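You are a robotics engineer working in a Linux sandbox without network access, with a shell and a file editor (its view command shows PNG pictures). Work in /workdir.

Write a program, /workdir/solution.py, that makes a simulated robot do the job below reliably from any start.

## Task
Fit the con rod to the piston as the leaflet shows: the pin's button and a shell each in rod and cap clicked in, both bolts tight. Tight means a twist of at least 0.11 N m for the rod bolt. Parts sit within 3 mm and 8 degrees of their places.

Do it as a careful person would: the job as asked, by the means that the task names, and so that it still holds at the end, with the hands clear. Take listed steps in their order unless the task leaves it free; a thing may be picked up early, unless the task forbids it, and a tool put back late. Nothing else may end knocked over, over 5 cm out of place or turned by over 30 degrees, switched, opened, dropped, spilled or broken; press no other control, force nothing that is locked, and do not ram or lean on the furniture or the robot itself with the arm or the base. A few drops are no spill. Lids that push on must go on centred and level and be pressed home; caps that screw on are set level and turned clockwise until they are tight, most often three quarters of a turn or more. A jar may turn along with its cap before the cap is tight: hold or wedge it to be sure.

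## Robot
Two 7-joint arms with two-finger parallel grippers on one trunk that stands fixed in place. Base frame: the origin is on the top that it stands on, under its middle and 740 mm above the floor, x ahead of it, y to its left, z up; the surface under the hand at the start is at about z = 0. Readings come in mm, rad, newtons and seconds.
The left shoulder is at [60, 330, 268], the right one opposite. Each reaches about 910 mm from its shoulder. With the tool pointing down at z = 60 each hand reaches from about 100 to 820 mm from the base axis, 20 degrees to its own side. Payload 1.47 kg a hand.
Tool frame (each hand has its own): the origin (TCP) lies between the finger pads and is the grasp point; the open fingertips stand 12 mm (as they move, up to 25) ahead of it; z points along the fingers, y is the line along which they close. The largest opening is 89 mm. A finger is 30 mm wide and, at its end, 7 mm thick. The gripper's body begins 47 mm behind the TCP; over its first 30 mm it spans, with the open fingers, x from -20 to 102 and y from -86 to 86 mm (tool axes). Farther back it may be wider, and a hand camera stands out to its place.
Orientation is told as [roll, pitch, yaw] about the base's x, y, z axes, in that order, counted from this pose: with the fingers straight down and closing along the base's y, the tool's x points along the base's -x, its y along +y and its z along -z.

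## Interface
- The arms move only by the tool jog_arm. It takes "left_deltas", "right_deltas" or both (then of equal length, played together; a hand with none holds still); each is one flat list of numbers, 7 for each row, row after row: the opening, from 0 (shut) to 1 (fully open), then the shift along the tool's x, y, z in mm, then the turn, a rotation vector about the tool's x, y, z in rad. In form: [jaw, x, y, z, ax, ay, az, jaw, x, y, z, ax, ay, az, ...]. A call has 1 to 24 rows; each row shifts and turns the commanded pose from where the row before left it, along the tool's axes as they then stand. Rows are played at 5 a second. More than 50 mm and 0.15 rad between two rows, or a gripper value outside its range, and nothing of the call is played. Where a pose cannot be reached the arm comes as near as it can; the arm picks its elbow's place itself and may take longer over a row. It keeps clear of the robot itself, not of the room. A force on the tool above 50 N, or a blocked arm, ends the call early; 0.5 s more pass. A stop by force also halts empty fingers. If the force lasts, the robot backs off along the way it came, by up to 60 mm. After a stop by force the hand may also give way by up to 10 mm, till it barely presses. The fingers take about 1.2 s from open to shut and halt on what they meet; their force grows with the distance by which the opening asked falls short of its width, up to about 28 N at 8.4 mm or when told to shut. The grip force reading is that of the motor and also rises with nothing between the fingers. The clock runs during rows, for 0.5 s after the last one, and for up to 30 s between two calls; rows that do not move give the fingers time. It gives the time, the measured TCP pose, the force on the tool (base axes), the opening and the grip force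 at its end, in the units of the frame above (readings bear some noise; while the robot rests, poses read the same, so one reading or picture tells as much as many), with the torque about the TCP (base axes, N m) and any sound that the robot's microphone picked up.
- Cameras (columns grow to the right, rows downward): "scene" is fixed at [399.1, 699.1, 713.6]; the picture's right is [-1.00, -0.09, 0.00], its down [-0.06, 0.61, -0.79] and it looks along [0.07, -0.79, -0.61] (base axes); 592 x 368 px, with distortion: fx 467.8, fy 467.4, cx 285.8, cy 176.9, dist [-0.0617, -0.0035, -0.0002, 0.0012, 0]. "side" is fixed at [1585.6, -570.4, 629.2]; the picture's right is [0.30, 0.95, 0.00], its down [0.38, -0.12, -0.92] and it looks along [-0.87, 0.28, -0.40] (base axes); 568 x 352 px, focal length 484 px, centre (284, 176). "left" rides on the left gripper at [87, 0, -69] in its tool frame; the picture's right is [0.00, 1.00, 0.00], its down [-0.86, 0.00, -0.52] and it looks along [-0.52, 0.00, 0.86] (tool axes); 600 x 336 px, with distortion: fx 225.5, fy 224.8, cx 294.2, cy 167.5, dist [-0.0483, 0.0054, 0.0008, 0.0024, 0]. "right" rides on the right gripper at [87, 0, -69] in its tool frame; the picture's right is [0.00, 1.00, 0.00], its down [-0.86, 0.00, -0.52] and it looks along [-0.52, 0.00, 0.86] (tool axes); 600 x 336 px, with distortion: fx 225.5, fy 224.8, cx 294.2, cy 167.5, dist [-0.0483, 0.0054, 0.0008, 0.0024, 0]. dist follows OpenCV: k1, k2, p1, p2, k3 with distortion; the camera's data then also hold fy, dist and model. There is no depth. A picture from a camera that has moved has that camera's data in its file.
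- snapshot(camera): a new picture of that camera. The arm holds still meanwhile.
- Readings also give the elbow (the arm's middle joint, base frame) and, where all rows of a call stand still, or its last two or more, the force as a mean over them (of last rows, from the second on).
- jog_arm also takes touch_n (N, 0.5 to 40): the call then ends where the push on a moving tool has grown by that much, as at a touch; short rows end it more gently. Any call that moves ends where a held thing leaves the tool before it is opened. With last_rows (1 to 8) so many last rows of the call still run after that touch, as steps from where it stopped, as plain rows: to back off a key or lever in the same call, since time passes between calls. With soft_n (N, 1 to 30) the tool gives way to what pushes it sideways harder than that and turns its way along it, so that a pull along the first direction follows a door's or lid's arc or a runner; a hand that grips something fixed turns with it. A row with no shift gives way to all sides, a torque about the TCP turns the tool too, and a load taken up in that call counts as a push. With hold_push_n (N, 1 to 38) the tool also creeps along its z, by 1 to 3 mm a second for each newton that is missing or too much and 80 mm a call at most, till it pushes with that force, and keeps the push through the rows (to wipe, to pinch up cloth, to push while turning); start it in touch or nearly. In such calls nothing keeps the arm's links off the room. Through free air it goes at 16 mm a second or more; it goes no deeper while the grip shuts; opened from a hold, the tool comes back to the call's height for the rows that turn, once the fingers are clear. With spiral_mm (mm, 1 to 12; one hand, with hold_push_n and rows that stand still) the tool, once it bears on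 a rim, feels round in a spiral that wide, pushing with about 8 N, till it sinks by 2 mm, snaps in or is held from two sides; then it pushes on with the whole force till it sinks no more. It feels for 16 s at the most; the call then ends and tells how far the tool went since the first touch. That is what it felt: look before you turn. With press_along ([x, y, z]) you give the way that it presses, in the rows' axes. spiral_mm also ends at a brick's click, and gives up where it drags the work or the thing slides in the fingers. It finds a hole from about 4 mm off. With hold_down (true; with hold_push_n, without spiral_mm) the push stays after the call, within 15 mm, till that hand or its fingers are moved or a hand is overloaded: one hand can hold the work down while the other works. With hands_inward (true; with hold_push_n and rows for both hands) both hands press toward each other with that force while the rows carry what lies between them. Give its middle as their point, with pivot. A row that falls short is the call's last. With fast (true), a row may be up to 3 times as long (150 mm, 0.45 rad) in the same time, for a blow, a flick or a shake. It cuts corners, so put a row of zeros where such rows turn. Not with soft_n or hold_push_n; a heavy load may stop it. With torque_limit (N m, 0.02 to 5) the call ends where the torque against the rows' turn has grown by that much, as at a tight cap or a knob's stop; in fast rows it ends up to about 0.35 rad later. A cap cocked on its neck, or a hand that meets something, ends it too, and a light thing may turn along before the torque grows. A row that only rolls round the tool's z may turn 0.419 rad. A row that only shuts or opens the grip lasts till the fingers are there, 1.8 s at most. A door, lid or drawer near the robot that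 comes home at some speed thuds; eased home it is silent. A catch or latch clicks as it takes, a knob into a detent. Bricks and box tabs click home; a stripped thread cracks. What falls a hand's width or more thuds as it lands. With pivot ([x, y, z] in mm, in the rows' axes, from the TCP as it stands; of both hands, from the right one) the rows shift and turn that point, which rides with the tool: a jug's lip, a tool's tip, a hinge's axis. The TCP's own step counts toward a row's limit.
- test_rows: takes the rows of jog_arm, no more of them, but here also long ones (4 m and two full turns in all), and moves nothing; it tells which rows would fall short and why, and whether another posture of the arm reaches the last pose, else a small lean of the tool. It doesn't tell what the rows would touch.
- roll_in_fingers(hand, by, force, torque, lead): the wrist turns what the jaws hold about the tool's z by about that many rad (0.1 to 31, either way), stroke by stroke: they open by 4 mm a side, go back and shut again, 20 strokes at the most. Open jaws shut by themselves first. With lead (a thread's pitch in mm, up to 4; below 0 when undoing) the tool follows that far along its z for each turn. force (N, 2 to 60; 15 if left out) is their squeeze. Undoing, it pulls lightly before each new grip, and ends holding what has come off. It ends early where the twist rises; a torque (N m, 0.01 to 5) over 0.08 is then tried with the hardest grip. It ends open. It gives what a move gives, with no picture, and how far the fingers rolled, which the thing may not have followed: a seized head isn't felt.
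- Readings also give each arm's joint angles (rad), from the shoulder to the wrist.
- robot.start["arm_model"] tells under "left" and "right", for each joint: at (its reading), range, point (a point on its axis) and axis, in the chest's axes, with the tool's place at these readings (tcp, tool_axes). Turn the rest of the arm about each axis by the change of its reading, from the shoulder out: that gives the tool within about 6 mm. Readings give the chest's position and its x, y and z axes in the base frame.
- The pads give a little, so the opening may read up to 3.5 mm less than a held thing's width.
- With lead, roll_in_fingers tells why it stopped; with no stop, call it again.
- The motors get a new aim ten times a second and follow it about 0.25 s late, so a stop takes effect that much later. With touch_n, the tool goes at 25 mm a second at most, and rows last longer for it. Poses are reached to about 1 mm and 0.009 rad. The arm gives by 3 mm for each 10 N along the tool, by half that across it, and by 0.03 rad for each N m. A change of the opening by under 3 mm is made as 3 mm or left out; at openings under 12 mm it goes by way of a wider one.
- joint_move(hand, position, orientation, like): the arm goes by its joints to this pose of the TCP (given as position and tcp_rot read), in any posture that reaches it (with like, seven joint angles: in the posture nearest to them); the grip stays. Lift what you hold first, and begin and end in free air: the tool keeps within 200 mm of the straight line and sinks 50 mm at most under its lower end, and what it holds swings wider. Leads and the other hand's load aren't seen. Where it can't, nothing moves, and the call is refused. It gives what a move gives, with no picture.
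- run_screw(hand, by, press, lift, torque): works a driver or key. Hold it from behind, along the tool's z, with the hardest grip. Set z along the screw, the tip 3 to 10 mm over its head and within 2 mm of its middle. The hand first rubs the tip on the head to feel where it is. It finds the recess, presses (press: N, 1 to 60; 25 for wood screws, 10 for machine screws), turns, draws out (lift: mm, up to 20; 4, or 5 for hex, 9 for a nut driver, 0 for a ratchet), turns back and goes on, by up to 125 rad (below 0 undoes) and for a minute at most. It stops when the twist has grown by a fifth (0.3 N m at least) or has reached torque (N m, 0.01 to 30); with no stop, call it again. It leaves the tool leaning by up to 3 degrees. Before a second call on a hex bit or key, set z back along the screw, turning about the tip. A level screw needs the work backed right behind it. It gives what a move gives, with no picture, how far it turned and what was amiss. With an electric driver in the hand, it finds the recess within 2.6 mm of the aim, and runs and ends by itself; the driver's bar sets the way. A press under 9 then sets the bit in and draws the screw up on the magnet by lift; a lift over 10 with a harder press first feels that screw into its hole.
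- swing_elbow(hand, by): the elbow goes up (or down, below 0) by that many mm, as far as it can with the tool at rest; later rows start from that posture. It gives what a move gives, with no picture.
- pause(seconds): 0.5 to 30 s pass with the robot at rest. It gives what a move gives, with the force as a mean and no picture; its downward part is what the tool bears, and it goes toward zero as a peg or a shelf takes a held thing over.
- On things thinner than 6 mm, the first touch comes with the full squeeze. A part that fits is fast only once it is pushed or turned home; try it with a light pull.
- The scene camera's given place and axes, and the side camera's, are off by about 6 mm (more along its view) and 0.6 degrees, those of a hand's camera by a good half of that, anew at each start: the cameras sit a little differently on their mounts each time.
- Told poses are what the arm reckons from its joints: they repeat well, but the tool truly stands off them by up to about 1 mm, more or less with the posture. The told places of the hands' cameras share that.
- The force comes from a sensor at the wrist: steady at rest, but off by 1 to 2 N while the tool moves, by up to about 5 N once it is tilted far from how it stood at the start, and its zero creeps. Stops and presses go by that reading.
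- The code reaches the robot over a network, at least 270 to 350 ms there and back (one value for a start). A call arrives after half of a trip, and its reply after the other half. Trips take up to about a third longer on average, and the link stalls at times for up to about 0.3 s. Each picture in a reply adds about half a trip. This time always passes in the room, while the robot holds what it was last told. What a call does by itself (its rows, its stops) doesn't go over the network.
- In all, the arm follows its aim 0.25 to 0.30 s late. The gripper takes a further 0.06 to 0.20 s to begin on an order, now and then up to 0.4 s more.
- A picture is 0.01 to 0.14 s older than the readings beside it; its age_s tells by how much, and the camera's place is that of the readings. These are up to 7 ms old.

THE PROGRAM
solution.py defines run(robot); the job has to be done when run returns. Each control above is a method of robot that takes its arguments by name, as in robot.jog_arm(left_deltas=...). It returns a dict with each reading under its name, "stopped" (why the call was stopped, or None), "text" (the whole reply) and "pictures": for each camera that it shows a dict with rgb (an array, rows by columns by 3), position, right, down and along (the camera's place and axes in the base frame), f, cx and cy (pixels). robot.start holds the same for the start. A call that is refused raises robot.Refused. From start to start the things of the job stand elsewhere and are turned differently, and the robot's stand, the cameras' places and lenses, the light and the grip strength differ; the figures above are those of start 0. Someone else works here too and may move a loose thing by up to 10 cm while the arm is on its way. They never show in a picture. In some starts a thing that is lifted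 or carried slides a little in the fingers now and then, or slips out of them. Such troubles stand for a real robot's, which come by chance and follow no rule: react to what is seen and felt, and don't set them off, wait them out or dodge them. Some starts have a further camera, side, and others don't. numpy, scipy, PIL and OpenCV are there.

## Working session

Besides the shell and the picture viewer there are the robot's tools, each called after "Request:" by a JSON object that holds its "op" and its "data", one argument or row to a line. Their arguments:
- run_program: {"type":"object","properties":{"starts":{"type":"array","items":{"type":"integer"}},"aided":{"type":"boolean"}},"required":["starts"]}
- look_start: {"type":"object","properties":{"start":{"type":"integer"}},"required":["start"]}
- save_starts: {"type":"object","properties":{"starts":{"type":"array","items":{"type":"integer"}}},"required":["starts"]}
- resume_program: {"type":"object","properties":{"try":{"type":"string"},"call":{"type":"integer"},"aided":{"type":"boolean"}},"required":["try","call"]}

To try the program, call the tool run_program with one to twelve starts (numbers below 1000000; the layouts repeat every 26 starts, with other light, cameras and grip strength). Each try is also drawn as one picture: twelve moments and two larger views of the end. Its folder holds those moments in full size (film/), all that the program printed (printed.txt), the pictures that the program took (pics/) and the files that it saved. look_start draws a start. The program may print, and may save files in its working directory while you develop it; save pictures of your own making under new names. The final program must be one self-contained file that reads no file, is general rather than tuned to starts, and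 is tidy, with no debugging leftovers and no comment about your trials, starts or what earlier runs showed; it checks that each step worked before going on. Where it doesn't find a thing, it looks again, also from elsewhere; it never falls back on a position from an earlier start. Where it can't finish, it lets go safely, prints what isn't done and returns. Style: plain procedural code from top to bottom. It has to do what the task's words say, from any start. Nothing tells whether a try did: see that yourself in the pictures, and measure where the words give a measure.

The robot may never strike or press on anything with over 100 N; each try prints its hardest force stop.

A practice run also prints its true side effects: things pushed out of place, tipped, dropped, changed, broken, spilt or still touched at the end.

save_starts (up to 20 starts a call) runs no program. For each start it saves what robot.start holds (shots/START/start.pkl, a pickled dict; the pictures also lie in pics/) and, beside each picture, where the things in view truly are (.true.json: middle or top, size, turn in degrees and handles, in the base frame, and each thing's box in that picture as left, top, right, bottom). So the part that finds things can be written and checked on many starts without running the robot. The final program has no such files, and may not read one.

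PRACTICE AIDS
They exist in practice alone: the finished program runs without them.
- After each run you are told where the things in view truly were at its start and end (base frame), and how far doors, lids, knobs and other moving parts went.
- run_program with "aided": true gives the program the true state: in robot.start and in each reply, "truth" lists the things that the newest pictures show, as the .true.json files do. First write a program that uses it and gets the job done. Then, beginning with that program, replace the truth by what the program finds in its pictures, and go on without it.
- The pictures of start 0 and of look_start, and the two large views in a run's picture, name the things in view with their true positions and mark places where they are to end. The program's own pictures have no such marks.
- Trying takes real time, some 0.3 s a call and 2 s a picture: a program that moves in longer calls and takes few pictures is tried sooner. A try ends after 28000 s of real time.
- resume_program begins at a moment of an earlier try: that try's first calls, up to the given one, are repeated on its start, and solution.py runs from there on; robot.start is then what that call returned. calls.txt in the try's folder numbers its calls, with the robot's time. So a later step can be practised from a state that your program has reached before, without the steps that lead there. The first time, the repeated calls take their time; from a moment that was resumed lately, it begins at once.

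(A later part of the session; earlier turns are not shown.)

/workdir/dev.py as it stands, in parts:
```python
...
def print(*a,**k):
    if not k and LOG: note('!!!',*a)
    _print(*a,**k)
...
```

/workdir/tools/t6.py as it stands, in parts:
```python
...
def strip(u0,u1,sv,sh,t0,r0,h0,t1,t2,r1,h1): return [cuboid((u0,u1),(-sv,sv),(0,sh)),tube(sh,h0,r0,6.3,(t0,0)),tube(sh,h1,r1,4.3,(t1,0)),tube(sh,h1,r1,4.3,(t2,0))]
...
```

Request:
{"op": "run_program", "data": {
  "starts": [0,1,3,5,6,9],
  "aided": true
}}

```text
start 0: the program ran to its end; ended at 1507 s after 689 calls; force stops 0; side effects: none; picture: runs/025_start0/film.png
truly, at the start (base frame, mm): con rod middle [558.0, -296.0, 12.0], turned 38.0 degrees; gudgeon pin middle [312.0, 0.0, 26.0], turned 135.0 degrees; rod cap middle [756.0, -351.0, 17.0], turned 142.0 degrees; ring dowel middle [226.0, -247.0, 8.0], turned 140.0 degrees; ring dowel middle [98.0, 160.0, 8.0], turned 62.0 degrees; pin button middle [392.0, -16.0, 10.0], turned -61.0 degrees; copper bearing shell middle [462.0, -362.0, 13.0], turned 91.0 degrees; bright bearing shell middle [493.0, -473.0, 13.0], turned 122.0 degrees; rod bolt middle [286.0, -64.0, 6.0], turned -26.0 degrees; rod bolt middle [485.0, -121.0, 6.0], turned 53.0 degrees; leaflet middle [357.0, -551.0, 133.0], turned 137.0 degrees; slipper piston middle [382.0, -184.0, 45.0], turned 135.0 degrees
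truly, at the end (base frame, mm): con rod middle [382.0, -185.0, 115.0], turned -45.0 degrees; gudgeon pin middle [382.0, -184.0, 53.0], turned 135.0 degrees; rod cap middle [382.0, -185.0, 211.0], turned -45.0 degrees; pin button middle [405.0, -161.0, 54.0], turned 134.0 degrees; copper bearing shell middle [382.0, -185.0, 181.0], turned 135.0 degrees; bright bearing shell middle [382.0, -185.0, 207.0], turned -44.0 degrees; rod bolt middle [359.0, 46.0, 7.0], turned -87.0 degrees; rod bolt middle [406.0, -208.0, 211.0], turned 64.0 degrees; parts carton middle [-226.0, -170.0, 35.0], turned 132.0 degrees
tightening the second bolt: the bolt 1 is not tight yet; trying again
tightening the second bolt: the bolt 1 is not tight yet; trying again
tightening the second bolt: the bolt 1 is not tight yet; trying again
tightening the second bolt: the bolt 1 is not tight yet; trying again
tightening the second bolt: the bolt 1 is not tight yet; trying again
tightening the second bolt: the bolt 1 is not tight yet; trying again
tightening the second bolt: the bolt 1 is not tight yet; trying again
tightening the second bolt: the bolt 1 is not tight yet; trying again
tightening the second bolt: the bolt 1 is not tight yet; trying again
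tightening the second bolt: the bolt 1 is not tight yet; trying again
stopped: it failed too often. Not done: tightening the second bolt

start 1: the program ran to its end; ended at 290 s after 137 calls; force stops 0; side effects: none; picture: runs/025_start1/film.png
truly, at the start (base frame, mm): con rod middle [628.0, -359.0, 12.0], turned 35.0 degrees; gudgeon pin middle [382.0, -71.0, 26.0], turned 135.0 degrees; rod cap middle [497.0, -486.0, 17.0], turned -173.0 degrees; ring dowel middle [520.0, -72.0, 8.0], turned 145.0 degrees; ring dowel middle [331.0, -118.0, 8.0], turned -25.0 degrees; pin button middle [428.0, -384.0, 10.0], turned 86.0 degrees; copper bearing shell middle [695.0, -688.0, 13.0], turned -157.0 degrees; bright bearing shell middle [641.0, -179.0, 13.0], turned -3.0 degrees; rod bolt middle [408.0, 50.0, 6.0], turned 0.0 degrees; rod bolt middle [512.0, -163.0, 6.0], turned 74.0 degrees; leaflet middle [347.0, -629.0, 133.0], turned 129.0 degrees; slipper piston middle [453.0, -255.0, 45.0], turned 135.0 degrees
truly, at the end (base frame, mm): con rod middle [453.0, -255.0, 115.0], turned 136.0 degrees; gudgeon pin middle [467.0, -240.0, 53.0], turned 136.0 degrees; rod cap middle [497.0, -486.0, 17.0], turned -173.0 degrees; ring dowel middle [520.0, -72.0, 8.0], turned 145.0 degrees; ring dowel middle [331.0, -118.0, 8.0], turned -25.0 degrees; pin button middle [557.0, -159.0, 10.0], turned -94.0 degrees; copper bearing shell middle [695.0, -688.0, 13.0], turned -157.0 degrees; bright bearing shell middle [641.0, -179.0, 13.0], turned -3.0 degrees; rod bolt middle [408.0, 50.0, 6.0], turned 0.0 degrees; rod bolt middle [512.0, -163.0, 6.0], turned 74.0 degrees; parts carton middle [-156.0, -240.0, 35.0], turned 132.0 degrees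; parts carton middle [-304.0, -78.0, 35.0], turned 140.0 degrees
stopped: the button is not in its seat. Not done: the pin's button, the first dowel, the second dowel, the shell in the rod, the shell in the cap, the cap on the rod, the first bolt, the second bolt, tightening the first bolt, tightening the second bolt

start 3: the program ran to its end; ended at 275 s after 131 calls; force stops 0; side effects: none; picture: runs/025_start3/film.png
truly, at the start (base frame, mm): con rod middle [664.0, -318.0, 12.0], turned 19.0 degrees; gudgeon pin middle [382.0, -71.0, 26.0], turned 135.0 degrees; rod cap middle [592.0, -595.0, 17.0], turned -9.0 degrees; ring dowel middle [222.0, -289.0, 8.0], turned 118.0 degrees; ring dowel middle [175.0, 82.0, 8.0], turned -13.0 degrees; pin button middle [348.0, -138.0, 10.0], turned -27.0 degrees; copper bearing shell middle [456.0, -435.0, 13.0], turned -21.0 degrees; bright bearing shell middle [692.0, -664.0, 13.0], turned -67.0 degrees; rod bolt middle [349.0, -7.0, 6.0], turned -13.0 degrees; rod bolt middle [344.0, -297.0, 7.0], turned 59.0 degrees; leaflet middle [410.0, -677.0, 133.0], turned 125.0 degrees; slipper piston middle [453.0, -255.0, 45.0], turned 135.0 degrees
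truly, at the end (base frame, mm): con rod middle [452.0, -255.0, 115.0], turned -45.0 degrees; gudgeon pin middle [452.0, -255.0, 53.0], turned 135.0 degrees; rod cap middle [592.0, -595.0, 17.0], turned -9.0 degrees; ring dowel middle [222.0, -289.0, 8.0], turned 118.0 degrees; ring dowel middle [175.0, 82.0, 8.0], turned -13.0 degrees; pin button middle [534.0, -203.0, 9.0], turned 1.0 degrees; copper bearing shell middle [456.0, -435.0, 13.0], turned -21.0 degrees; bright bearing shell middle [692.0, -664.0, 13.0], turned -67.0 degrees; rod bolt middle [349.0, -7.0, 6.0], turned -13.0 degrees; rod bolt middle [344.0, -297.0, 7.0], turned 59.0 degrees; leaflet middle [410.0, -677.0, 133.0], turned 125.0 degrees
solution.py:2095: RuntimeWarning: invalid value encountered in arccos
  c=apply(T,MIDDLE[kind]); t=min(ts,key=lambda t:norm(t['centre']-c)); tilt=np.degrees(np.arccos(abs(T[2,2])))
stopped: the button is not in its seat. Not done: the pin's button, the first dowel, the second dowel, the shell in the rod, the shell in the cap, the cap on the rod, the first bolt, the second bolt, tightening the first bolt, tightening the second bolt

start 5: the program ran to its end; ended at 654 s after 296 calls; force stops 0; side effects: none; picture: runs/025_start5/film.png
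truly, at the start (base frame, mm): con rod middle [642.0, -225.0, 12.0], turned 45.0 degrees; gudgeon pin middle [312.0, 0.0, 26.0], turned 135.0 degrees; rod cap middle [345.0, -321.0, 17.0], turned 172.0 degrees; ring dowel middle [370.0, -31.0, 8.0], turned 153.0 degrees; ring dowel middle [203.0, 47.0, 8.0], turned 76.0 degrees; pin button middle [272.0, -98.0, 10.0], turned 55.0 degrees; copper bearing shell middle [391.0, -408.0, 13.0], turned 142.0 degrees; bright bearing shell middle [514.0, -89.0, 13.0], turned 100.0 degrees; rod bolt middle [205.0, 130.0, 6.0], turned 89.0 degrees; rod bolt middle [201.0, -157.0, 6.0], turned -97.0 degrees; slipper piston middle [382.0, -184.0, 45.0], turned 135.0 degrees; leaflet middle [398.0, -631.0, 133.0], turned 129.0 degrees
truly, at the end (base frame, mm): con rod middle [432.0, -136.0, 54.0], turned -51.0 degrees; gudgeon pin middle [312.0, 0.0, 26.0], turned 135.0 degrees; rod cap middle [345.0, -321.0, 17.0], turned 172.0 degrees; ring dowel middle [370.0, -31.0, 8.0], turned 153.0 degrees; ring dowel middle [203.0, 47.0, 8.0], turned 76.0 degrees; pin button middle [272.0, -98.0, 10.0], turned 55.0 degrees; copper bearing shell middle [391.0, -408.0, 13.0], turned 142.0 degrees; bright bearing shell middle [514.0, -89.0, 13.0], turned 100.0 degrees; rod bolt middle [205.0, 130.0, 6.0], turned 89.0 degrees; rod bolt middle [201.0, -157.0, 6.0], turned -97.0 degrees; parts carton middle [-226.0, -170.0, 35.0], turned 132.0 degrees
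the rod in the piston: the rod did not go into its seat; trying again
the rod in the piston: the rod did not go into its seat; trying again
the rod in the piston: the rod has left the fingers; trying again
a view is left out: the right arm was stopped on its way (stopped (right hand): the held thing left the tool; the commanded pose is now the measured one)
the rod in the piston: the part is not where it was; trying again
the rod in the piston: the part is not where it was; trying again
a view is left out: the right arm was stopped on its way (stopped (right hand): the arm was blocked (forearm on something outside); the commanded pose is now the measured one)
stopped: the rod is nowhere to be seen. Not done: the rod in the piston, the pin, the pin's button, the first dowel, the second dowel, the shell in the rod, the shell in the cap, the cap on the rod, the first bolt, the second bolt, tightening the first bolt, tightening the second bolt

start 6: the program ran to its end; ended at 1546 s after 770 calls; force stops 0; side effects: none; picture: runs/025_start6/film.png
truly, at the start (base frame, mm): con rod middle [644.0, -412.0, 12.0], turned 56.0 degrees; gudgeon pin middle [382.0, -71.0, 26.0], turned 135.0 degrees; rod cap middle [507.0, -602.0, 17.0], turned -39.0 degrees; ring dowel middle [310.0, -107.0, 8.0], turned 98.0 degrees; ring dowel middle [497.0, -136.0, 8.0], turned 121.0 degrees; pin button middle [376.0, -394.0, 10.0], turned 162.0 degrees; copper bearing shell middle [599.0, -558.0, 13.0], turned 94.0 degrees; bright bearing shell middle [637.0, -204.0, 13.0], turned -39.0 degrees; rod bolt middle [562.0, -160.0, 6.0], turned -3.0 degrees; rod bolt middle [278.0, -72.0, 6.0], turned 141.0 degrees; leaflet middle [314.0, -641.0, 133.0],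 turned 136.0 degrees; slipper piston middle [453.0, -255.0, 45.0], turned 135.0 degrees
truly, at the end (base frame, mm): con rod middle [452.0, -254.0, 115.0], turned 136.0 degrees; gudgeon pin middle [452.0, -255.0, 53.0], turned 135.0 degrees; rod cap middle [452.0, -255.0, 211.0], turned 136.0 degrees; ring dowel middle [477.0, -278.0, 196.0], turned 98.0 degrees; ring dowel middle [428.0, -231.0, 196.0], turned -152.0 degrees; pin button middle [475.0, -232.0, 54.0], turned 135.0 degrees; copper bearing shell middle [452.0, -254.0, 181.0], turned 136.0 degrees; bright bearing shell middle [452.0, -255.0, 207.0], turned 136.0 degrees; rod bolt middle [273.0, -216.0, 7.0], turned -138.0 degrees; rod bolt middle [477.0, -278.0, 211.0], turned 71.0 degrees; parts carton middle [-156.0, -240.0, 35.0], turned 132.0 degrees; parts carton middle [-304.0, -78.0, 35.0], turned 140.0 degrees
solution.py:2095: RuntimeWarning: invalid value encountered in arccos
  c=apply(T,MIDDLE[kind]); t=min(ts,key=lambda t:norm(t['centre']-c)); tilt=np.degrees(np.arccos(abs(T[2,2])))
the pin's button: the button has left the fingers; trying again
the pin's button: the part is not where it was; trying again
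the shell in the cap: the bright shell has left the fingers; trying again
tightening the second bolt: the bolt 1 is not tight yet; trying again
tightening the second bolt: the bolt 1 is not tight yet; trying again
tightening the second bolt: the bolt 1 is not tight yet; trying again
tightening the second bolt: the bolt 1 is not tight yet; trying again
tightening the second bolt: the bolt 1 is not tight yet; trying again
tightening the second bolt: the bolt 1 is not tight yet; trying again
tightening the second bolt: the bolt 1 is not tight yet; trying again
tightening the second bolt: the bolt 1 is not tight yet; trying again
tightening the second bolt: the bolt 1 is not tight yet; trying again
tightening the second bolt: the bolt 1 is not tight yet; trying again
stopped: it failed too often. Not done: tightening the second bolt

start 9: the program crashed; ended at 1057 s after 421 calls; force stops 0; side effects: pressed on pr bench with the arm or base; picture: runs/025_start9/film.png
truly, at the start (base frame, mm): con rod middle [672.0, -319.0, 12.0], turned 29.0 degrees; gudgeon pin middle [382.0, -71.0, 26.0], turned 135.0 degrees; rod cap middle [383.0, -429.0, 17.0], turned 104.0 degrees; ring dowel middle [363.0, -163.0, 8.0], turned 103.0 degrees; ring dowel middle [295.0, -55.0, 8.0], turned 149.0 degrees; pin button middle [172.0, -125.0, 10.0], turned -10.0 degrees; copper bearing shell middle [754.0, -432.0, 13.0], turned -180.0 degrees; bright bearing shell middle [516.0, -388.0, 13.0], turned 73.0 degrees; rod bolt middle [451.0, -35.0, 6.0], turned 43.0 degrees; rod bolt middle [320.0, -302.0, 6.0], turned -124.0 degrees; leaflet middle [352.0, -691.0, 133.0], turned 136.0 degrees; slipper piston middle [453.0, -255.0, 45.0], turned 135.0 degrees
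truly, at the end (base frame, mm): con rod middle [452.0, -254.0, 115.0], turned 135.0 degrees; gudgeon pin middle [452.0, -254.0, 53.0], turned 135.0 degrees; rod cap middle [452.0, -254.0, 211.0], turned -45.0 degrees; ring dowel middle [428.0, -230.0, 196.0], turned 87.0 degrees; ring dowel middle [477.0, -278.0, 196.0], turned 165.0 degrees; pin button middle [475.0, -232.0, 54.0], turned 135.0 degrees; copper bearing shell middle [452.0, -254.0, 181.0], turned 135.0 degrees; rod bolt middle [428.0, -230.0, 211.0], turned 100.0 degrees; rod bolt middle [477.0, -278.0, 211.0], turned -115.0 degrees
solution.py:2095: RuntimeWarning: invalid value encountered in arccos
  c=apply(T,MIDDLE[kind]); t=min(ts,key=lambda t:norm(t['centre']-c)); tilt=np.degrees(np.arccos(abs(T[2,2])))
the second dowel: the part is out of this posture's reach; trying again
the second dowel: the part is out of this posture's reach; trying again
the second dowel: the part is out of this posture's reach; trying again
the second dowel: the part is out of this posture's reach; trying again
the second dowel: the part is out of this posture's reach; trying again
the second dowel: the part is out of this posture's reach; trying again
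the second dowel: the part is out of this posture's reach; trying again
the second dowel: the part is out of this posture's reach; trying again
the first bolt: the right arm was stopped on its way (stopped (right hand): the arm was blocked (forearm on something outside); the commanded pose is now the measured one); trying again
Traceback (most recent call last):
  File "solution.py", line 2122, in run
    try: (resume(robot) if RESUME else _run(robot))
                                       ~~~~^^^^^^^
  File "solution.py", line 2041, in run
    park(hand)
    ~~~~^^^^^^
  File "solution.py", line 577, in park
    go(hand, S["parking"][hand])
    ~~^^^^^^^^^^^^^^^^^^^^^^^^^^
  File "solution.py", line 547, in go
    if path and all(swing(hand, a, b) for a, b in zip(path, path[1:]) if np.abs(b - a).max() > 0.004):
                ~~~^^^^^^^^^^^^^^^^^^^^^^^^^^^^^^^^^^^^^^^^^^^^^^^^^^^^^^^^^^^^^^^^^^^^^^^^^^^^^^^^^^
  File "solution.py", line 547, in <genexpr>
    if path and all(swing(hand, a, b) for a, b in zip(path, path[1:]) if np.abs(b - a).max() > 0.004):
                    ~~~~~^^^^^^^^^^^^
  File "solution.py", line 539, in swing
    return swing(hand, a, (a + b) / 2) and swing(hand, (a + b) / 2, b)
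                                           ~~~~~^^^^^^^^^^^^^^^^^^^^^^
  File "solution.py", line 534, in swing
    raise Trouble(f"the {hand} arm was stopped on its way ({stopped})")
<run_path>.Trouble: the right arm was stopped on its way (stopped (right hand): the arm was blocked (forearm on something outside); the commanded pose is now the measured one)
```

```bash
cd /workdir; cat > tools/lg.sh <<'E'
# lg.sh RUN [from step] [to step]: the notes of a log without the plain moves
f=$(ls -d /workdir/runs/$1* | head -1)/log.txt
awk -v a="${2:-0}" -v b="${3:-99}" '/^===== [0-9]/{s=$2+0;on=(s>=a&&s<=b)} on||(a<0)' $f | grep -E "#|=====|!!!|stopped|heard|went since|Error|roll${X:+|$X}" | grep -v -E "# (review|take${N:+|$N})|REFUSED" | sed -E 's/stopped in row/row/; s/right hand: |left hand: //; s/ pis:.*\] \[/ [/; s/jog_a //; s/ +/ /g; s/\. / /g' | cut -c1-${W:-150}
E
echo "--- 1"; sh tools/lg.sh 025_start1 1 2; echo "--- 3"; sh tools/lg.sh 025_start3 2 2;  echo "--- 0"; N=identify sh tools/lg.sh 025_start0 9 9
```

```text
--- 1
===== 1 the pin call 68 153s
 # identify pin 0 0.31 [381 -72 25.] [-0.1 -0.1 -0.1] TRUE [0.7 0.7 0.6] tilt 90/90 [0.35 0.39 0.24 0.28] 
 # identify pin 0 0.32 [381 -72 26.] [0.1 0.1 0.3] TRUE [0.6 0.6 0.3] tilt 90/90 [0.3 0.31 0.16 0.24] 
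 # examine pin [ 0 -0.1 -0 0 0 -0 ] TRUE [ 1.1 -0.1 -0.8] tilt 90/90 [0.6] 
 # fetch right 0.1 [ 0.02 -0.62 -0.78] 15s
 # examine pin [-0 -0.1 -0.1 -0.1 0.1 -0.2] TRUE [ 0.8 0.7 -0.2] tilt 90/90 [0.48 0.48 0.48 0.32] 
 # refresh [-0.53 -0.31 -0.12] [0.62 0.62] 
 # insert pin [-0.21 -0.37 20.13 0.16 -0.22 -0.02] 26s
 # refresh [-0.5 -0.1 0.01] [0.45 0.45] 
100 r r: 7 touc: 8 [493.7 -212.8 53.9] f [0.9 1.2 0.3] g 0.0 row 6 touch 
 # press 1.3 right 9s
===== 2 the pins button call 101 189s
 # identify button 0 0.62 [ 427 -384 9.] [-0 0 -0.] TRUE [ 0.7 -0.4 1.2] tilt 0/0 [0.98 0.98] 
 # identify button 0 0.65 [ 427 -384 9.] [-0 0 -0.] TRUE [ 0.7 -0.5 1.2] tilt 0/0 [0.98 0.98] 
 # examine button [-0.1 0 -0.1 -0 0 0 ] TRUE [ 0.2 0.1 -1.8] tilt 0/0 [0.57] 
 # fetch right 0.6 [-0.25 -0.75 -0.61] 14s
 # examine button [-0.1 0.1 -0.1 -0 0 0 ] TRUE [ 1.2 0 -0.6] tilt 90/90 [0.54 0.54 0.52 0.54] 
 # refresh [-0.6 -0.81 0.19] [0.53 0.53] 
122 r r: 7 touc: 5 [493.4 -207.9 60.4] f [1.0 0.3 -1.2] g 24.0 row 7 touch 
 # insert button [-0.57 -0.48 4.39 0.3 0.12 -0.02] 26s
 # refresh [-0.68 -0.05 0.32] [0.5 0.5] 
 # press -11.9 right 9s
!!! stopped: the button is not in its seat Not done: the pins button the first dowel the second dowel the shell in the rod the shell in the cap the ca
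===== end 226s
--- 3
===== 2 the pins button call 93 166s
 # identify button 0 0.62 [ 348 -138 10.] [-0 -0 -0.1] TRUE [0.3 0.3 0.4] tilt 0/nan [0.95 0.96] 
 # identify button 0 0.6 [ 348 -138 10.] [ 0 -0.2 -0 ] TRUE [0.3 0.5 0.4] tilt 0/nan [0.9 0.94] 
 # examine button [-0 0 0 -0 -0 -0.] TRUE [ 1 -0.6 -0.4] tilt 1/0 [0.49 0.5 0.5 0.51] 
 # fetch right 0.3 [ 0.15 -0.89 -0.42] 17s
 # examine button [-0 -0 -0 -0 -0.3 -0 ] TRUE [0.8 0.1 0 ] tilt 90/90 [0.54 0.6 0.54 0.61] 
 # refresh [-0.09 -0.23 0.43] [0.49 0.49] 
113 r r: 7 touc: 5 [486.8 -204.9 60.5] f [0.0 0.9 -1.3] g 24.0 row 7 touch 
 # insert button [-0.24 0.03 3.02 0.34 0.11 0.06] 26s
 # refresh [-0.54 -0.51 0.02] [0.51 0.51] 
 # press -10.9 right 10s
!!! stopped: the button is not in its seat Not done: the pins button the first dowel the second dowel the shell in the rod the shell in the cap the ca
===== end 208s
--- 0
===== 9 the second bolt call 306 412s
 # examine bolt [-0.4 0 -0.4 -0 0.5 -0 ] TRUE [ 0.9 0.9 -1.2] tilt 85/84 [0.44 0.49 0.48 0.49] 
 # fetch right 0.4 [ 0.57 -0.58 -0.58] 15s
 # examine bolt [ 2.5 -0.2 1.3 -0.2 13.6 -0 ] TRUE [-6.1 0.3 -7 ] tilt 0/13 [0.3 0.37 0.4 0.4 ] 3s
 # refresh [ 0.75 -0.06 0.47] [0.6 0.59] 
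 # examine bolt [-0 -0.1 -0 -0 0.1 -0 ] TRUE [-6.2 -0.3 -7.4] tilt 14/0 [0.37 0.36 0.35 0.35] 
 # refresh [0.67 0.03 0.4 ] [0.62 0.62] 
 # insert bolt [-0.26 1.49 20.28 0.2 -0.15 0.06] 33s
 # refresh [0.55 0.14 0.43] [0.63 0.63] 
 # inspect bolt [ 0 0 -8.1 -0 -0.1 -89.8] TRUE [17.1 1.4 12.4] tilt 21/0 [0.63 0.63 0.33] 
```

```bash
cd /workdir && cat > tools/slides.py <<'E'
import re,sys,glob,numpy as np
for f in sorted(sum([glob.glob(f'/workdir/runs/{a}*/log.txt') for a in sys.argv[1:]],[])):
    n=0; last=''; out=[]
    for l in open(f):
        if l[0].isdigit(): last=l.split()[0]
        if 'left the fingers' in l: out.append(f'  {last} {l.strip()[:70]}')
        m=re.match(r'\s*# examine ([a-z ]+) \[(.*?)\] TRUE \[(.*?)\] tilt (\d+)/(\w+) \[(.*?)\]',l)
        if m:
            n+=1; d=np.array(m[2].split(),float); e=np.array(m[3].split(),float); t=int(m[4]); t=min(t,180-t); b=float(m[5])
            if np.abs(d[:3]).max()>1.2 or abs(d[4])>2 or np.abs(e).max()>2.4 or abs(t-b)>2: out.append(f'  {last} {m[1]} d={d[[0,2,4]]} err={e} tilt {t}/{b:.0f} q=[{m[6]}]')
    print(f.split('/')[-2],n); print('\n'.join(out))
E
python3 tools/slides.py 025 | sed -E 's/ +/ /g'
```

```text
025_start0 23
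 177 dowel d=[-0.3 -0.3 0. ] err=[ 0.6 -0.2 -0. ] tilt 3/0 q=[0.61]
 328 bolt d=[ 2.5 1.3 13.6] err=[-6.1 0.3 -7. ] tilt 0/13 q=[0.3 0.37 0.4 0.4 ]
 330 bolt d=[-0. -0. 0.1] err=[-6.2 -0.3 -7.4] tilt 14/0 q=[0.37 0.36 0.35 0.35]
025_start1 6

025_start3 6

025_start5 9
 63 rod d=[-3. 1. 0.2] err=[-0.1 0.1 1.8] tilt 3/1 q=[0.25 0.4 0.42 0.4 ]
 65 rod d=[-0. -0. -0.1] err=[-1.1 -0.7 1.9] tilt 3/0 q=[0.44 0.44 0.45 0.44]
 81 rod d=[-0. -0. 0.1] err=[-0.4 -0.2 2.4] tilt 3/0 q=[0.44 0.44 0.44 0.44]
 89 rod d=[-0. -0. -0.2] err=[-0.1 -0.9 2.5] tilt 2/0 q=[0.44 0.44 0.44 0.44]
 97 rod d=[-0. 0. 0.3] err=[-1.3 0.1 2.7] tilt 3/0 q=[0.46 0.45 0.47 0.47]
 105 rod d=[-0. -0. 0.] err=[-0.5 -0.1 2. ] tilt 3/0 q=[0.43 0.43 0.43 0.44]
 113 rod d=[-0. -0. 0.] err=[-1.1 0.7 2. ] tilt 3/0 q=[0.45 0.45 0.45 0.45]
 120 !!! the rod in the piston: the rod has left the fingers; trying again
025_start6 28
 111 !!! the pins button: the button has left the fingers; trying again
 127 button d=[0.3 0.3 0. ] err=[-0.5 -0.5 -0.1] tilt 56/53 q=[0.38 0.42 0.44 0.44]
 274 !!! the shell in the cap: the bright shell has left the fingers; tryin
 352 lined cap d=[ 0.3 0.3 -0.8] err=[-0.3 0.9 0.7] tilt 4/1 q=[0.4 0.45 0.47 0.46]
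 404 bolt d=[ 2. 0.9 -10.4] err=[ 1.4 0. -3.4] tilt 2/11 q=[0.38 0.58 0.59 0.59]
 406 bolt d=[ 0.1 0.1 -0.1] err=[ 1.3 0.4 -4.1] tilt 8/0 q=[0.61]
025_start9 23
 157 dowel d=[-0.5 -1.2 3.5] err=[-0.4 -0.1 1.3] tilt 0/1 q=[0.43 0.46 0.51 0.52]
```

```bash
cd /workdir && wc -l src/*.py dev.py && cat b.sh && cat src/10_kin.py src/20_world.py
```

```text
   168 src/10_kin.py
   150 src/20_world.py
   268 src/30_motion.py
   260 src/40_fit.py
    87 src/45_shapes.py
   141 src/55_look.py
   220 src/57_find.py
   171 src/58_grasp.py
   219 src/60_handle.py
   189 src/65_fit_in.py
   168 src/70_job.py
    87 dev.py
  2128 total
# sh b.sh [RUN_FOLDER FIRST_STEP LAST_STEP]: dev build, optionally resuming with the saved state of that step
cd /workdir; cat src/[1-7]*.py dev.py > solution.py
if [ -n "$1" ]; then python3 - "$@" <<'P'
import sys,pickle,re
d,i,j=sys.argv[1],int(sys.argv[2]),int(sys.argv[3])
st=pickle.dumps(pickle.load(open(f'runs/{d}/step{i}.pkl','rb'))['S']).hex()
open('solution.py','a').write(f"RESUME={(d,i,j)!r}\nSTATE={st!r}\n")
print([l for l in open(f'runs/{d}/log.txt') if l.startswith(f'===== {i} ')])
P
fi
python3 -m pyflakes solution.py 2>/dev/null | head
import numpy as np
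import cv2
from scipy.spatial.transform import Rotation
from scipy.spatial.distance import cdist
from scipy import ndimage

# ----------------------------------------------------------------------------------------------
# Geometry helpers. Poses are 4 x 4 matrices, lengths are in mm.
# ----------------------------------------------------------------------------------------------
EX, EY, EZ = np.eye(3)
DOWN = np.diag([-1.0, 1.0, -1.0])
HANDS = ("left", "right")
OTHER = {"left": "right", "right": "left"}
rad = np.radians
norm = np.linalg.norm


def unit(v):
    v = np.asarray(v, float)
    return v / np.maximum(norm(v, axis=-1, keepdims=True), 1e-12)


def rot(vector):
    return Rotation.from_rotvec(np.asarray(vector, float)).as_matrix()


def rotvec(R):
    return Rotation.from_matrix(R).as_rotvec()


def frame(p=(0, 0, 0), R=None):
    T = np.eye(4)
    T[:3, 3] = p
    if R is not None:
        T[:3, :3] = R
    return T


def shift(x=0.0, y=0.0, z=0.0):
    return frame((x, y, z))


def turn(axis, angle):
    return frame(R=rot(unit(axis) * angle))


def inv(T):
    return frame(-T[:3, :3].T @ T[:3, 3], T[:3, :3].T)


def apply(T, points):
    return np.asarray(points, float) @ T[:3, :3].T + T[:3, 3]


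def moved(T, offset):
    return frame(T[:3, 3] + offset, T[:3, :3])


def axes(z, y):
    """The rotation with this z axis whose y axis lies nearest to y."""
    z = unit(z)
    x = unit(np.cross(y, z))
    return np.stack([x, np.cross(z, x), z], axis=1)


def heading(angle):
    return np.array([np.cos(angle), np.sin(angle), 0.0])


def gap_between(A, B):
    return norm(A[:3, 3] - B[:3, 3]), norm(rotvec(A[:3, :3].T @ B[:3, :3]))


def blend(A, B, s):
    R = A[:3, :3] @ rot(s * rotvec(A[:3, :3].T @ B[:3, :3]))
    return frame((1 - s) * A[:3, 3] + s * B[:3, 3], R)


# ----------------------------------------------------------------------------------------------
# Arm kinematics. Joint vectors are in the right arm's sense; MIRROR converts the left arm's.
# ----------------------------------------------------------------------------------------------
MIRROR = {"left": np.array([-1.0, 1, -1, 1, -1, 1, -1]), "right": np.ones(7)}
SHOULDER = {"left": np.array([60.0, 330, 268]), "right": np.array([60.0, -330, 268])}
UPPER_ARM = np.array([52.5, 0, 293.0])
FOREARM = np.array([-77.5, 0, 342.5])
WRIST = np.array([-76.0, 0, 246.8])
FLANGE_TO_TOOL = np.diag([-1.0, -1.0, 1.0])
Q_LOW = np.array([-3.054, -2.024, -3.054, -0.052, -3.054, -1.658, -3.054])
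Q_HIGH = np.array([3.054, 2.059, 3.054, 3.159, 3.054, 3.106, 3.054])


def about(axis, angles):
    """Rotations about y (axis 1) or z (axis 2) for an array of angles."""
    c, s = np.cos(angles), np.sin(angles)
    R = np.zeros(np.shape(angles) + (3, 3))
    i, j = (2, 0) if axis == 1 else (0, 1)
    R[..., axis, axis] = 1
    R[..., i, i] = R[..., j, j] = c
    R[..., i, j], R[..., j, i] = -s, s
    return R


def links(hand, q):
    """Rotations and origins of the seven links for joint vectors q (n x 7); the last is the tool."""
    R, Rs = np.eye(3), []
    for i, axis in enumerate((2, 1, 2, 1, 2, 1, 2)):
        R = R @ about(axis, q[:, i])
        Rs.append(R)
    Rs[6] = Rs[6] @ FLANGE_TO_TOOL
    shoulder = np.broadcast_to(SHOULDER[hand], (len(q), 3))
    elbow = shoulder + Rs[2] @ UPPER_ARM
    wrist = elbow + Rs[3] @ FOREARM
    return Rs, [shoulder, shoulder, shoulder, elbow, wrist, wrist, wrist + Rs[5] @ WRIST]


def tool_pose(hand, q):
    Rs, ps = links(hand, np.asarray(q)[None])
    return frame(ps[6][0], Rs[6][0])


def postures(hand, T, count=48):
    """All joint vectors that reach the tool pose T, sampled over the last joint."""
    q7 = np.linspace(Q_LOW[6] + 0.05, Q_HIGH[6] - 0.05, count)
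    R6 = T[:3, :3] @ FLANGE_TO_TOOL @ about(2, -q7)
    reach = T[:3, 3] - R6 @ WRIST - SHOULDER[hand]
    a, b = norm(UPPER_ARM), norm(FOREARM)
    bend = (norm(reach, axis=1) ** 2 - a * a - b * b) / (2 * a * b)
    straight = np.arctan2(UPPER_ARM[0], UPPER_ARM[2]) - np.arctan2(FOREARM[0], FOREARM[2])
    q4 = straight + np.arccos(np.clip(bend, -1, 1))
    local = unit(UPPER_ARM + about(1, q4) @ FOREARM)
    lean = q4 - np.arctan2(local[:, 0], local[:, 2])
    w, y6 = unit(reach), R6[:, :, 1]
    along = np.sum(w * y6, axis=1)
    e1 = unit(y6 - along[:, None] * w)
    c = -along / np.tan(lean) / np.sqrt(np.maximum(1 - along ** 2, 1e-12))
    valid = (np.abs(bend) < 1) & (np.abs(c) < 1)
    found = []
    for side in (1, -1):
        n = c[:, None] * e1 + side * np.sqrt(np.maximum(1 - c * c, 0))[:, None] * np.cross(w, e1)
        R3 = np.stack([n, np.cross(w, n), w], axis=2) @ about(1, lean - q4)
        R56 = np.swapaxes(R3 @ about(1, q4), 1, 2) @ R6
        q5 = np.arctan2(-R56[:, 0, 1], R56[:, 1, 1])
        q6 = np.arctan2(-R56[:, 2, 0], R56[:, 2, 2])
        for s in (1, -1):
            q1 = np.arctan2(s * R3[:, 1, 2], s * R3[:, 0, 2])
            q2 = s * np.arccos(np.clip(R3[:, 2, 2], -1, 1))
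            q3 = np.arctan2(s * R3[:, 2, 1], -s * R3[:, 2, 0])
            found.append(np.stack([q1, q2, q3, q4, q5, q6, q7], axis=1)[valid])
    q = np.concatenate(found)
    return q[joint_room(q) > 0.03]


def joint_room(q):
    return np.minimum(q - Q_LOW, Q_HIGH - q).min(axis=-1)


def follow(hand, q, T):
    """Where the joints q (n x 7) go when the tool is led to a nearby pose T by the least motion."""
    for _ in range(3):
        Rs, ps = links(hand, q)
        spin = np.stack([Rs[i][:, :, a] for i, a in enumerate((2, 1, 2, 1, 2, 1, 2))], axis=1)
        arm = ps[6][:, None] - np.stack(ps, axis=1)
        J = np.swapaxes(np.concatenate([np.cross(spin, arm) / 300, spin], axis=2), 1, 2)
        twist = 0.5 * np.cross(Rs[6], T[:3, :3][None], axis=1).sum(axis=2)
        error = np.concatenate([(T[:3, 3] - ps[6]) / 300, twist], axis=1)
        step = np.linalg.solve(J @ np.swapaxes(J, 1, 2) + 1e-4 * np.eye(6), error[:, :, None])
        q = q + (np.swapaxes(J, 1, 2) @ step)[:, :, 0]
    return q, norm(error, axis=1) < 0.004


# ----------------------------------------------------------------------------------------------
# What the arms must keep clear of. An obstacle is an upright rounded box: (pose, half size, radius).
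# ----------------------------------------------------------------------------------------------
S = {}  # everything that is known about the robot and the bench during a run


def block(T, low, high):
    low, high = np.array(low, float), np.array(high, float)
    return T @ frame((low + high) / 2), np.abs(high - low) / 2, 0.0


def drum(T, radius, low, high):
    return T @ shift(z=(low + high) / 2), np.array([0, 0, (high - low) / 2]), float(radius)


def robot_obstacles():
    world, mast = np.eye(4), shift(-8, 0, 100) @ turn(EY, rad(-13))
    found = {"mast": [drum(world, 46, 0, 48), drum(world, 36, 48, 88), block(world, (-92, -24, 84), (72, 24, 110)),
                      drum(mast, 22, 0, 900), block(mast, (-60, -90, 640), (70, 90, 900))]}
    for hand in HANDS:
        foot = frame(SHOULDER[hand] * [1, 1, 0])
        found[hand + " pedestal"] = [drum(foot, 65, 0, 14), drum(foot, 47, 0, 215), block(foot, (-95, -15, 20), (0, 15, 60))]
    return found


def bench_obstacles(F):
    """The fixture and what is fixed to the bench with it; F is the fixture's pose."""
    posts = [block(F, (-96, -57, 0), (96, 57, 11))] + [drum(F @ shift(s * 82, t * 43), 7, 0, 18) for s in (-1, 1) for t in (-1, 1)]
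    for s in (-1, 1):
        posts += [block(F, (s * 56.5, -16, 0), (s * 71, 16, 171)), block(F, (s * 29.5, -16, 163), (s * 60, 16, 171)),
                  block(F, (s * 34, -16, 171), (s * 72, 16, 185))]
    piston = [drum(F, 50, 0, 22), drum(F, 42, 0, 35), block(F, (-30, -33, 0), (30, 42, 72)),
              block(F, (-42, -32, 0), (-25, 32, 78)), block(F, (25, -32, 0), (42, 32, 78))]
    holders = [block(F, (164, -94, 0), (196, -66, 21)), block(F, (180, 36, 0), (320, 64, 3)),
               drum(F @ shift(198, 50), 10, 0, 18), drum(F @ shift(250, 50), 9, 0, 36), drum(F @ shift(302, 50), 9, 0, 36),
               block(F, (-432, 32, 0), (-277, 48, 14))]
    return {"posts": posts, "piston": piston, "holders": holders, "wall": [block(F, (-1500, 535, -10), (1500, 700, 1500))],
            "cartons": [block(F, (355, 360, 0), (900, 535, 75))]}


def distances(points, obstacles):
    """Signed distance from each point (... x 3) to the nearest of the obstacles."""
    flat = points.reshape(-1, 3).astype(np.float32)
    nearest = np.full(len(flat), 200.0, np.float32)
    low, high = flat.min(axis=0), flat.max(axis=0)
    for T, half, radius in obstacles:
        span = np.abs(T[:3, :3]) @ (half + [radius, radius, 0]) + 110
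        if np.any(T[:3, 3] - span > high) or np.any(T[:3, 3] + span < low):
            continue
        x, y, z = np.abs(T[:3, :3].T.astype(np.float32) @ (flat - T[:3, 3].astype(np.float32)).T) - half[:, None].astype(np.float32)
        side = np.hypot(np.maximum(x, 0), np.maximum(y, 0)) + np.minimum(np.maximum(x, y), 0) - radius
        nearest = np.minimum(nearest, np.hypot(np.maximum(side, 0), np.maximum(z, 0)) + np.minimum(np.maximum(side, z), 0))
    return nearest.reshape(points.shape[:-1])


def obstacles(skip=()):
    return [solid for name, solids in S["obstacles"].items() if name not in skip for solid in solids]


def tip(gap):
    """How far the fingertips stand ahead of the TCP at this opening."""
    return -30 + np.sqrt(55.0 ** 2 - (gap / 2 - 8.9) ** 2)


def gripper_balls(gap):
    """Balls (x, y, z, radius) in the tool frame that cover the gripper and its camera."""
    y, z = gap / 2, tip(gap)
    elbow = np.array([np.interp(gap, (0, 24, 89), (39, 49, 73)), np.interp(gap, (0, 24, 89), (-45, -50, -68))])
    joint = np.array([y + 11, z - 46])
    balls = []
    for s in (-1, 1):
        balls += [(x, s * (y + 3.2), z - d, 3.2) for x in (-12, -4, 4, 12) for d in (3, 10, 18, 26, 35)]
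        balls += [(x, s * (y + 8), z - d, 4) for x in (-6, 6) for d in (14, 23, 32)]
        balls += [(x, s * joint[0], joint[1], 8) for x in (-8, 8)]
        balls += [(0, s * p[0], p[1], 10) for p in (elbow, (2 * elbow + joint) / 3, (elbow + 2 * joint) / 3)]
        balls += [(x, s * 38, -60, 17) for x in (-5, 15)] + [(4, s * 27, -88, 31), (2, s * 18, -122, 37)]
        balls += [(-44, s * 9, d, 16) for d in (-92, -112)] + [(x, s * 7, d, 15) for x, d in ((88, -88), (96, -79))]
    balls += [(5, s * 12, -70, 26) for s in (-1, 1)]
    return np.array(balls + [(48, 0, -114, 10), (66, 0, -102, 10), (0, 0, -160, 41)], float)


ARM_BALLS = np.array([(0, 0, 0, -10, 54), (0, 0, 62, 0, 54), (1, 0, 55, 75, 56), (1, 0, 5, 135, 56), (2, 15, 0, 220, 54),
                      (3, 0, 40, 0, 56), (3, 0, -40, 0, 56), (3, -50, 0, 40, 58), (3, -77, 0, 105, 48), (3, -77, 0, 165, 45),
                      (4, 0, 0, -115, 46), (4, 0, 0, -60, 52), (5, 0, 22, 0, 46), (5, 0, -22, 0, 46), (5, -40, 0, 5, 46),
                      (5, -76, 0, 0, 44), (5, -76, 0, 45, 41)], float)


def arm_balls(hand, q):
    """Centres of the balls that cover the arm at joint vectors q, and the tool's rotations and places."""
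    Rs, ps = links(hand, q)
    side = np.array([1, MIRROR[hand][0], 1])
    return np.stack([ps[int(b[0])] + Rs[int(b[0])] @ (b[1:4] * side) for b in ARM_BALLS], axis=1), Rs[6], ps[6]


def whole_arm(hand):
    """Balls that cover an arm as it stands, with its gripper and what that holds."""
    centres, R, p = arm_balls(hand, joints(hand)[None])
    tool = tool_balls(hand)
    return np.concatenate([np.c_[centres[0], ARM_BALLS[:, 4]], np.c_[tool[:, :3] @ R[0].T + p[0], tool[:, 3]]])


def tool_balls(hand):
    """A coarse cover of the gripper as it is, with its load."""
    balls = gripper_balls(reading(hand, "finger_gap"))
    fingers = [(0, s * (reading(hand, "finger_gap") / 2 + 4), z, 19) for s in (-1, 1) for z in (12, -12)]
    return np.concatenate([balls[balls[:, 3] >= 10], fingers, S["held"][hand]["balls"] if hand in S["held"] else np.zeros((0, 4))])


def apart(centres, radii, balls):
    """Least gap between sets of balls (n x m x 3, m) and other balls (k x 4), for each of the n sets."""
    gaps = cdist(centres.reshape(-1, 3), balls[:, :3]) - balls[:, 3]
    return (gaps.min(axis=1).reshape(centres.shape[:2]) - radii).min(axis=1)


def arm_room(hand, q, other=None):
    """Clearance of the links at joint vectors q from the bench, the rest of the robot and each other."""
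    centres, R, p = arm_balls(hand, q)
    radii = ARM_BALLS[:, 4]
    room = np.minimum(distances(centres, obstacles([hand + " pedestal"])), centres[:, :, 2]) - radii
    room[:, :2] += 30
    own = np.minimum((distances(centres[:, 7:], S["obstacles"][hand + " pedestal"]) - radii[7:]).min(axis=1),
                     (distances(centres[:, 2:], S["obstacles"]["mast"] + S["obstacles"][OTHER[hand] + " pedestal"]) - radii[2:]).min(axis=1) - 26)
    hand_balls = np.array([(0, 0, 0, 35), (0, 50, -66, 36), (0, -50, -66, 36), (0, 0, -130, 50), (92, 0, -83, 24)], float)
    far = np.concatenate([centres[:, 10:], p[:, None] + hand_balls[:, :3] @ np.swapaxes(R, 1, 2)], axis=1)
    gaps = norm(far[:, :, None] - centres[:, None, :12], axis=3) - np.r_[radii[10:], hand_balls[:, 3]][:, None] - radii[:12]
    folded = np.minimum(gaps[:, :, :4].min(axis=(1, 2)), gaps[:, 7:, 4:].min(axis=(1, 2)) - 2)
    room = np.minimum(np.minimum(room.min(axis=1), own), folded)
    if other is None:
        return room
    return np.minimum(room, apart(np.concatenate([centres, far[:, 7:]], axis=1), np.r_[radii, hand_balls[:, 3] + 10], other))


def tool_room(poses, balls, skip=(), other=None):
    """Clearance of balls that ride on the tool at these poses: from obstacles, and from the bench top."""
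    poses = np.asarray(poses)
    centres = poses[:, None, :3, 3] + balls[:, :3] @ np.swapaxes(poses[:, :3, :3], 1, 2)
    room = (distances(centres, obstacles(skip)) - balls[:, 3]).min(axis=1)
    if other is not None:
        room = np.minimum(room, apart(centres, balls[:, 3], other))
    return room, (centres[:, :, 2] - balls[:, 3]).min(axis=1)


def reading(hand, name):
    return S["reply"][hand + "_" + name]


def joints(hand):
    return np.array(reading(hand, "joint angles")) * MIRROR[hand]
```

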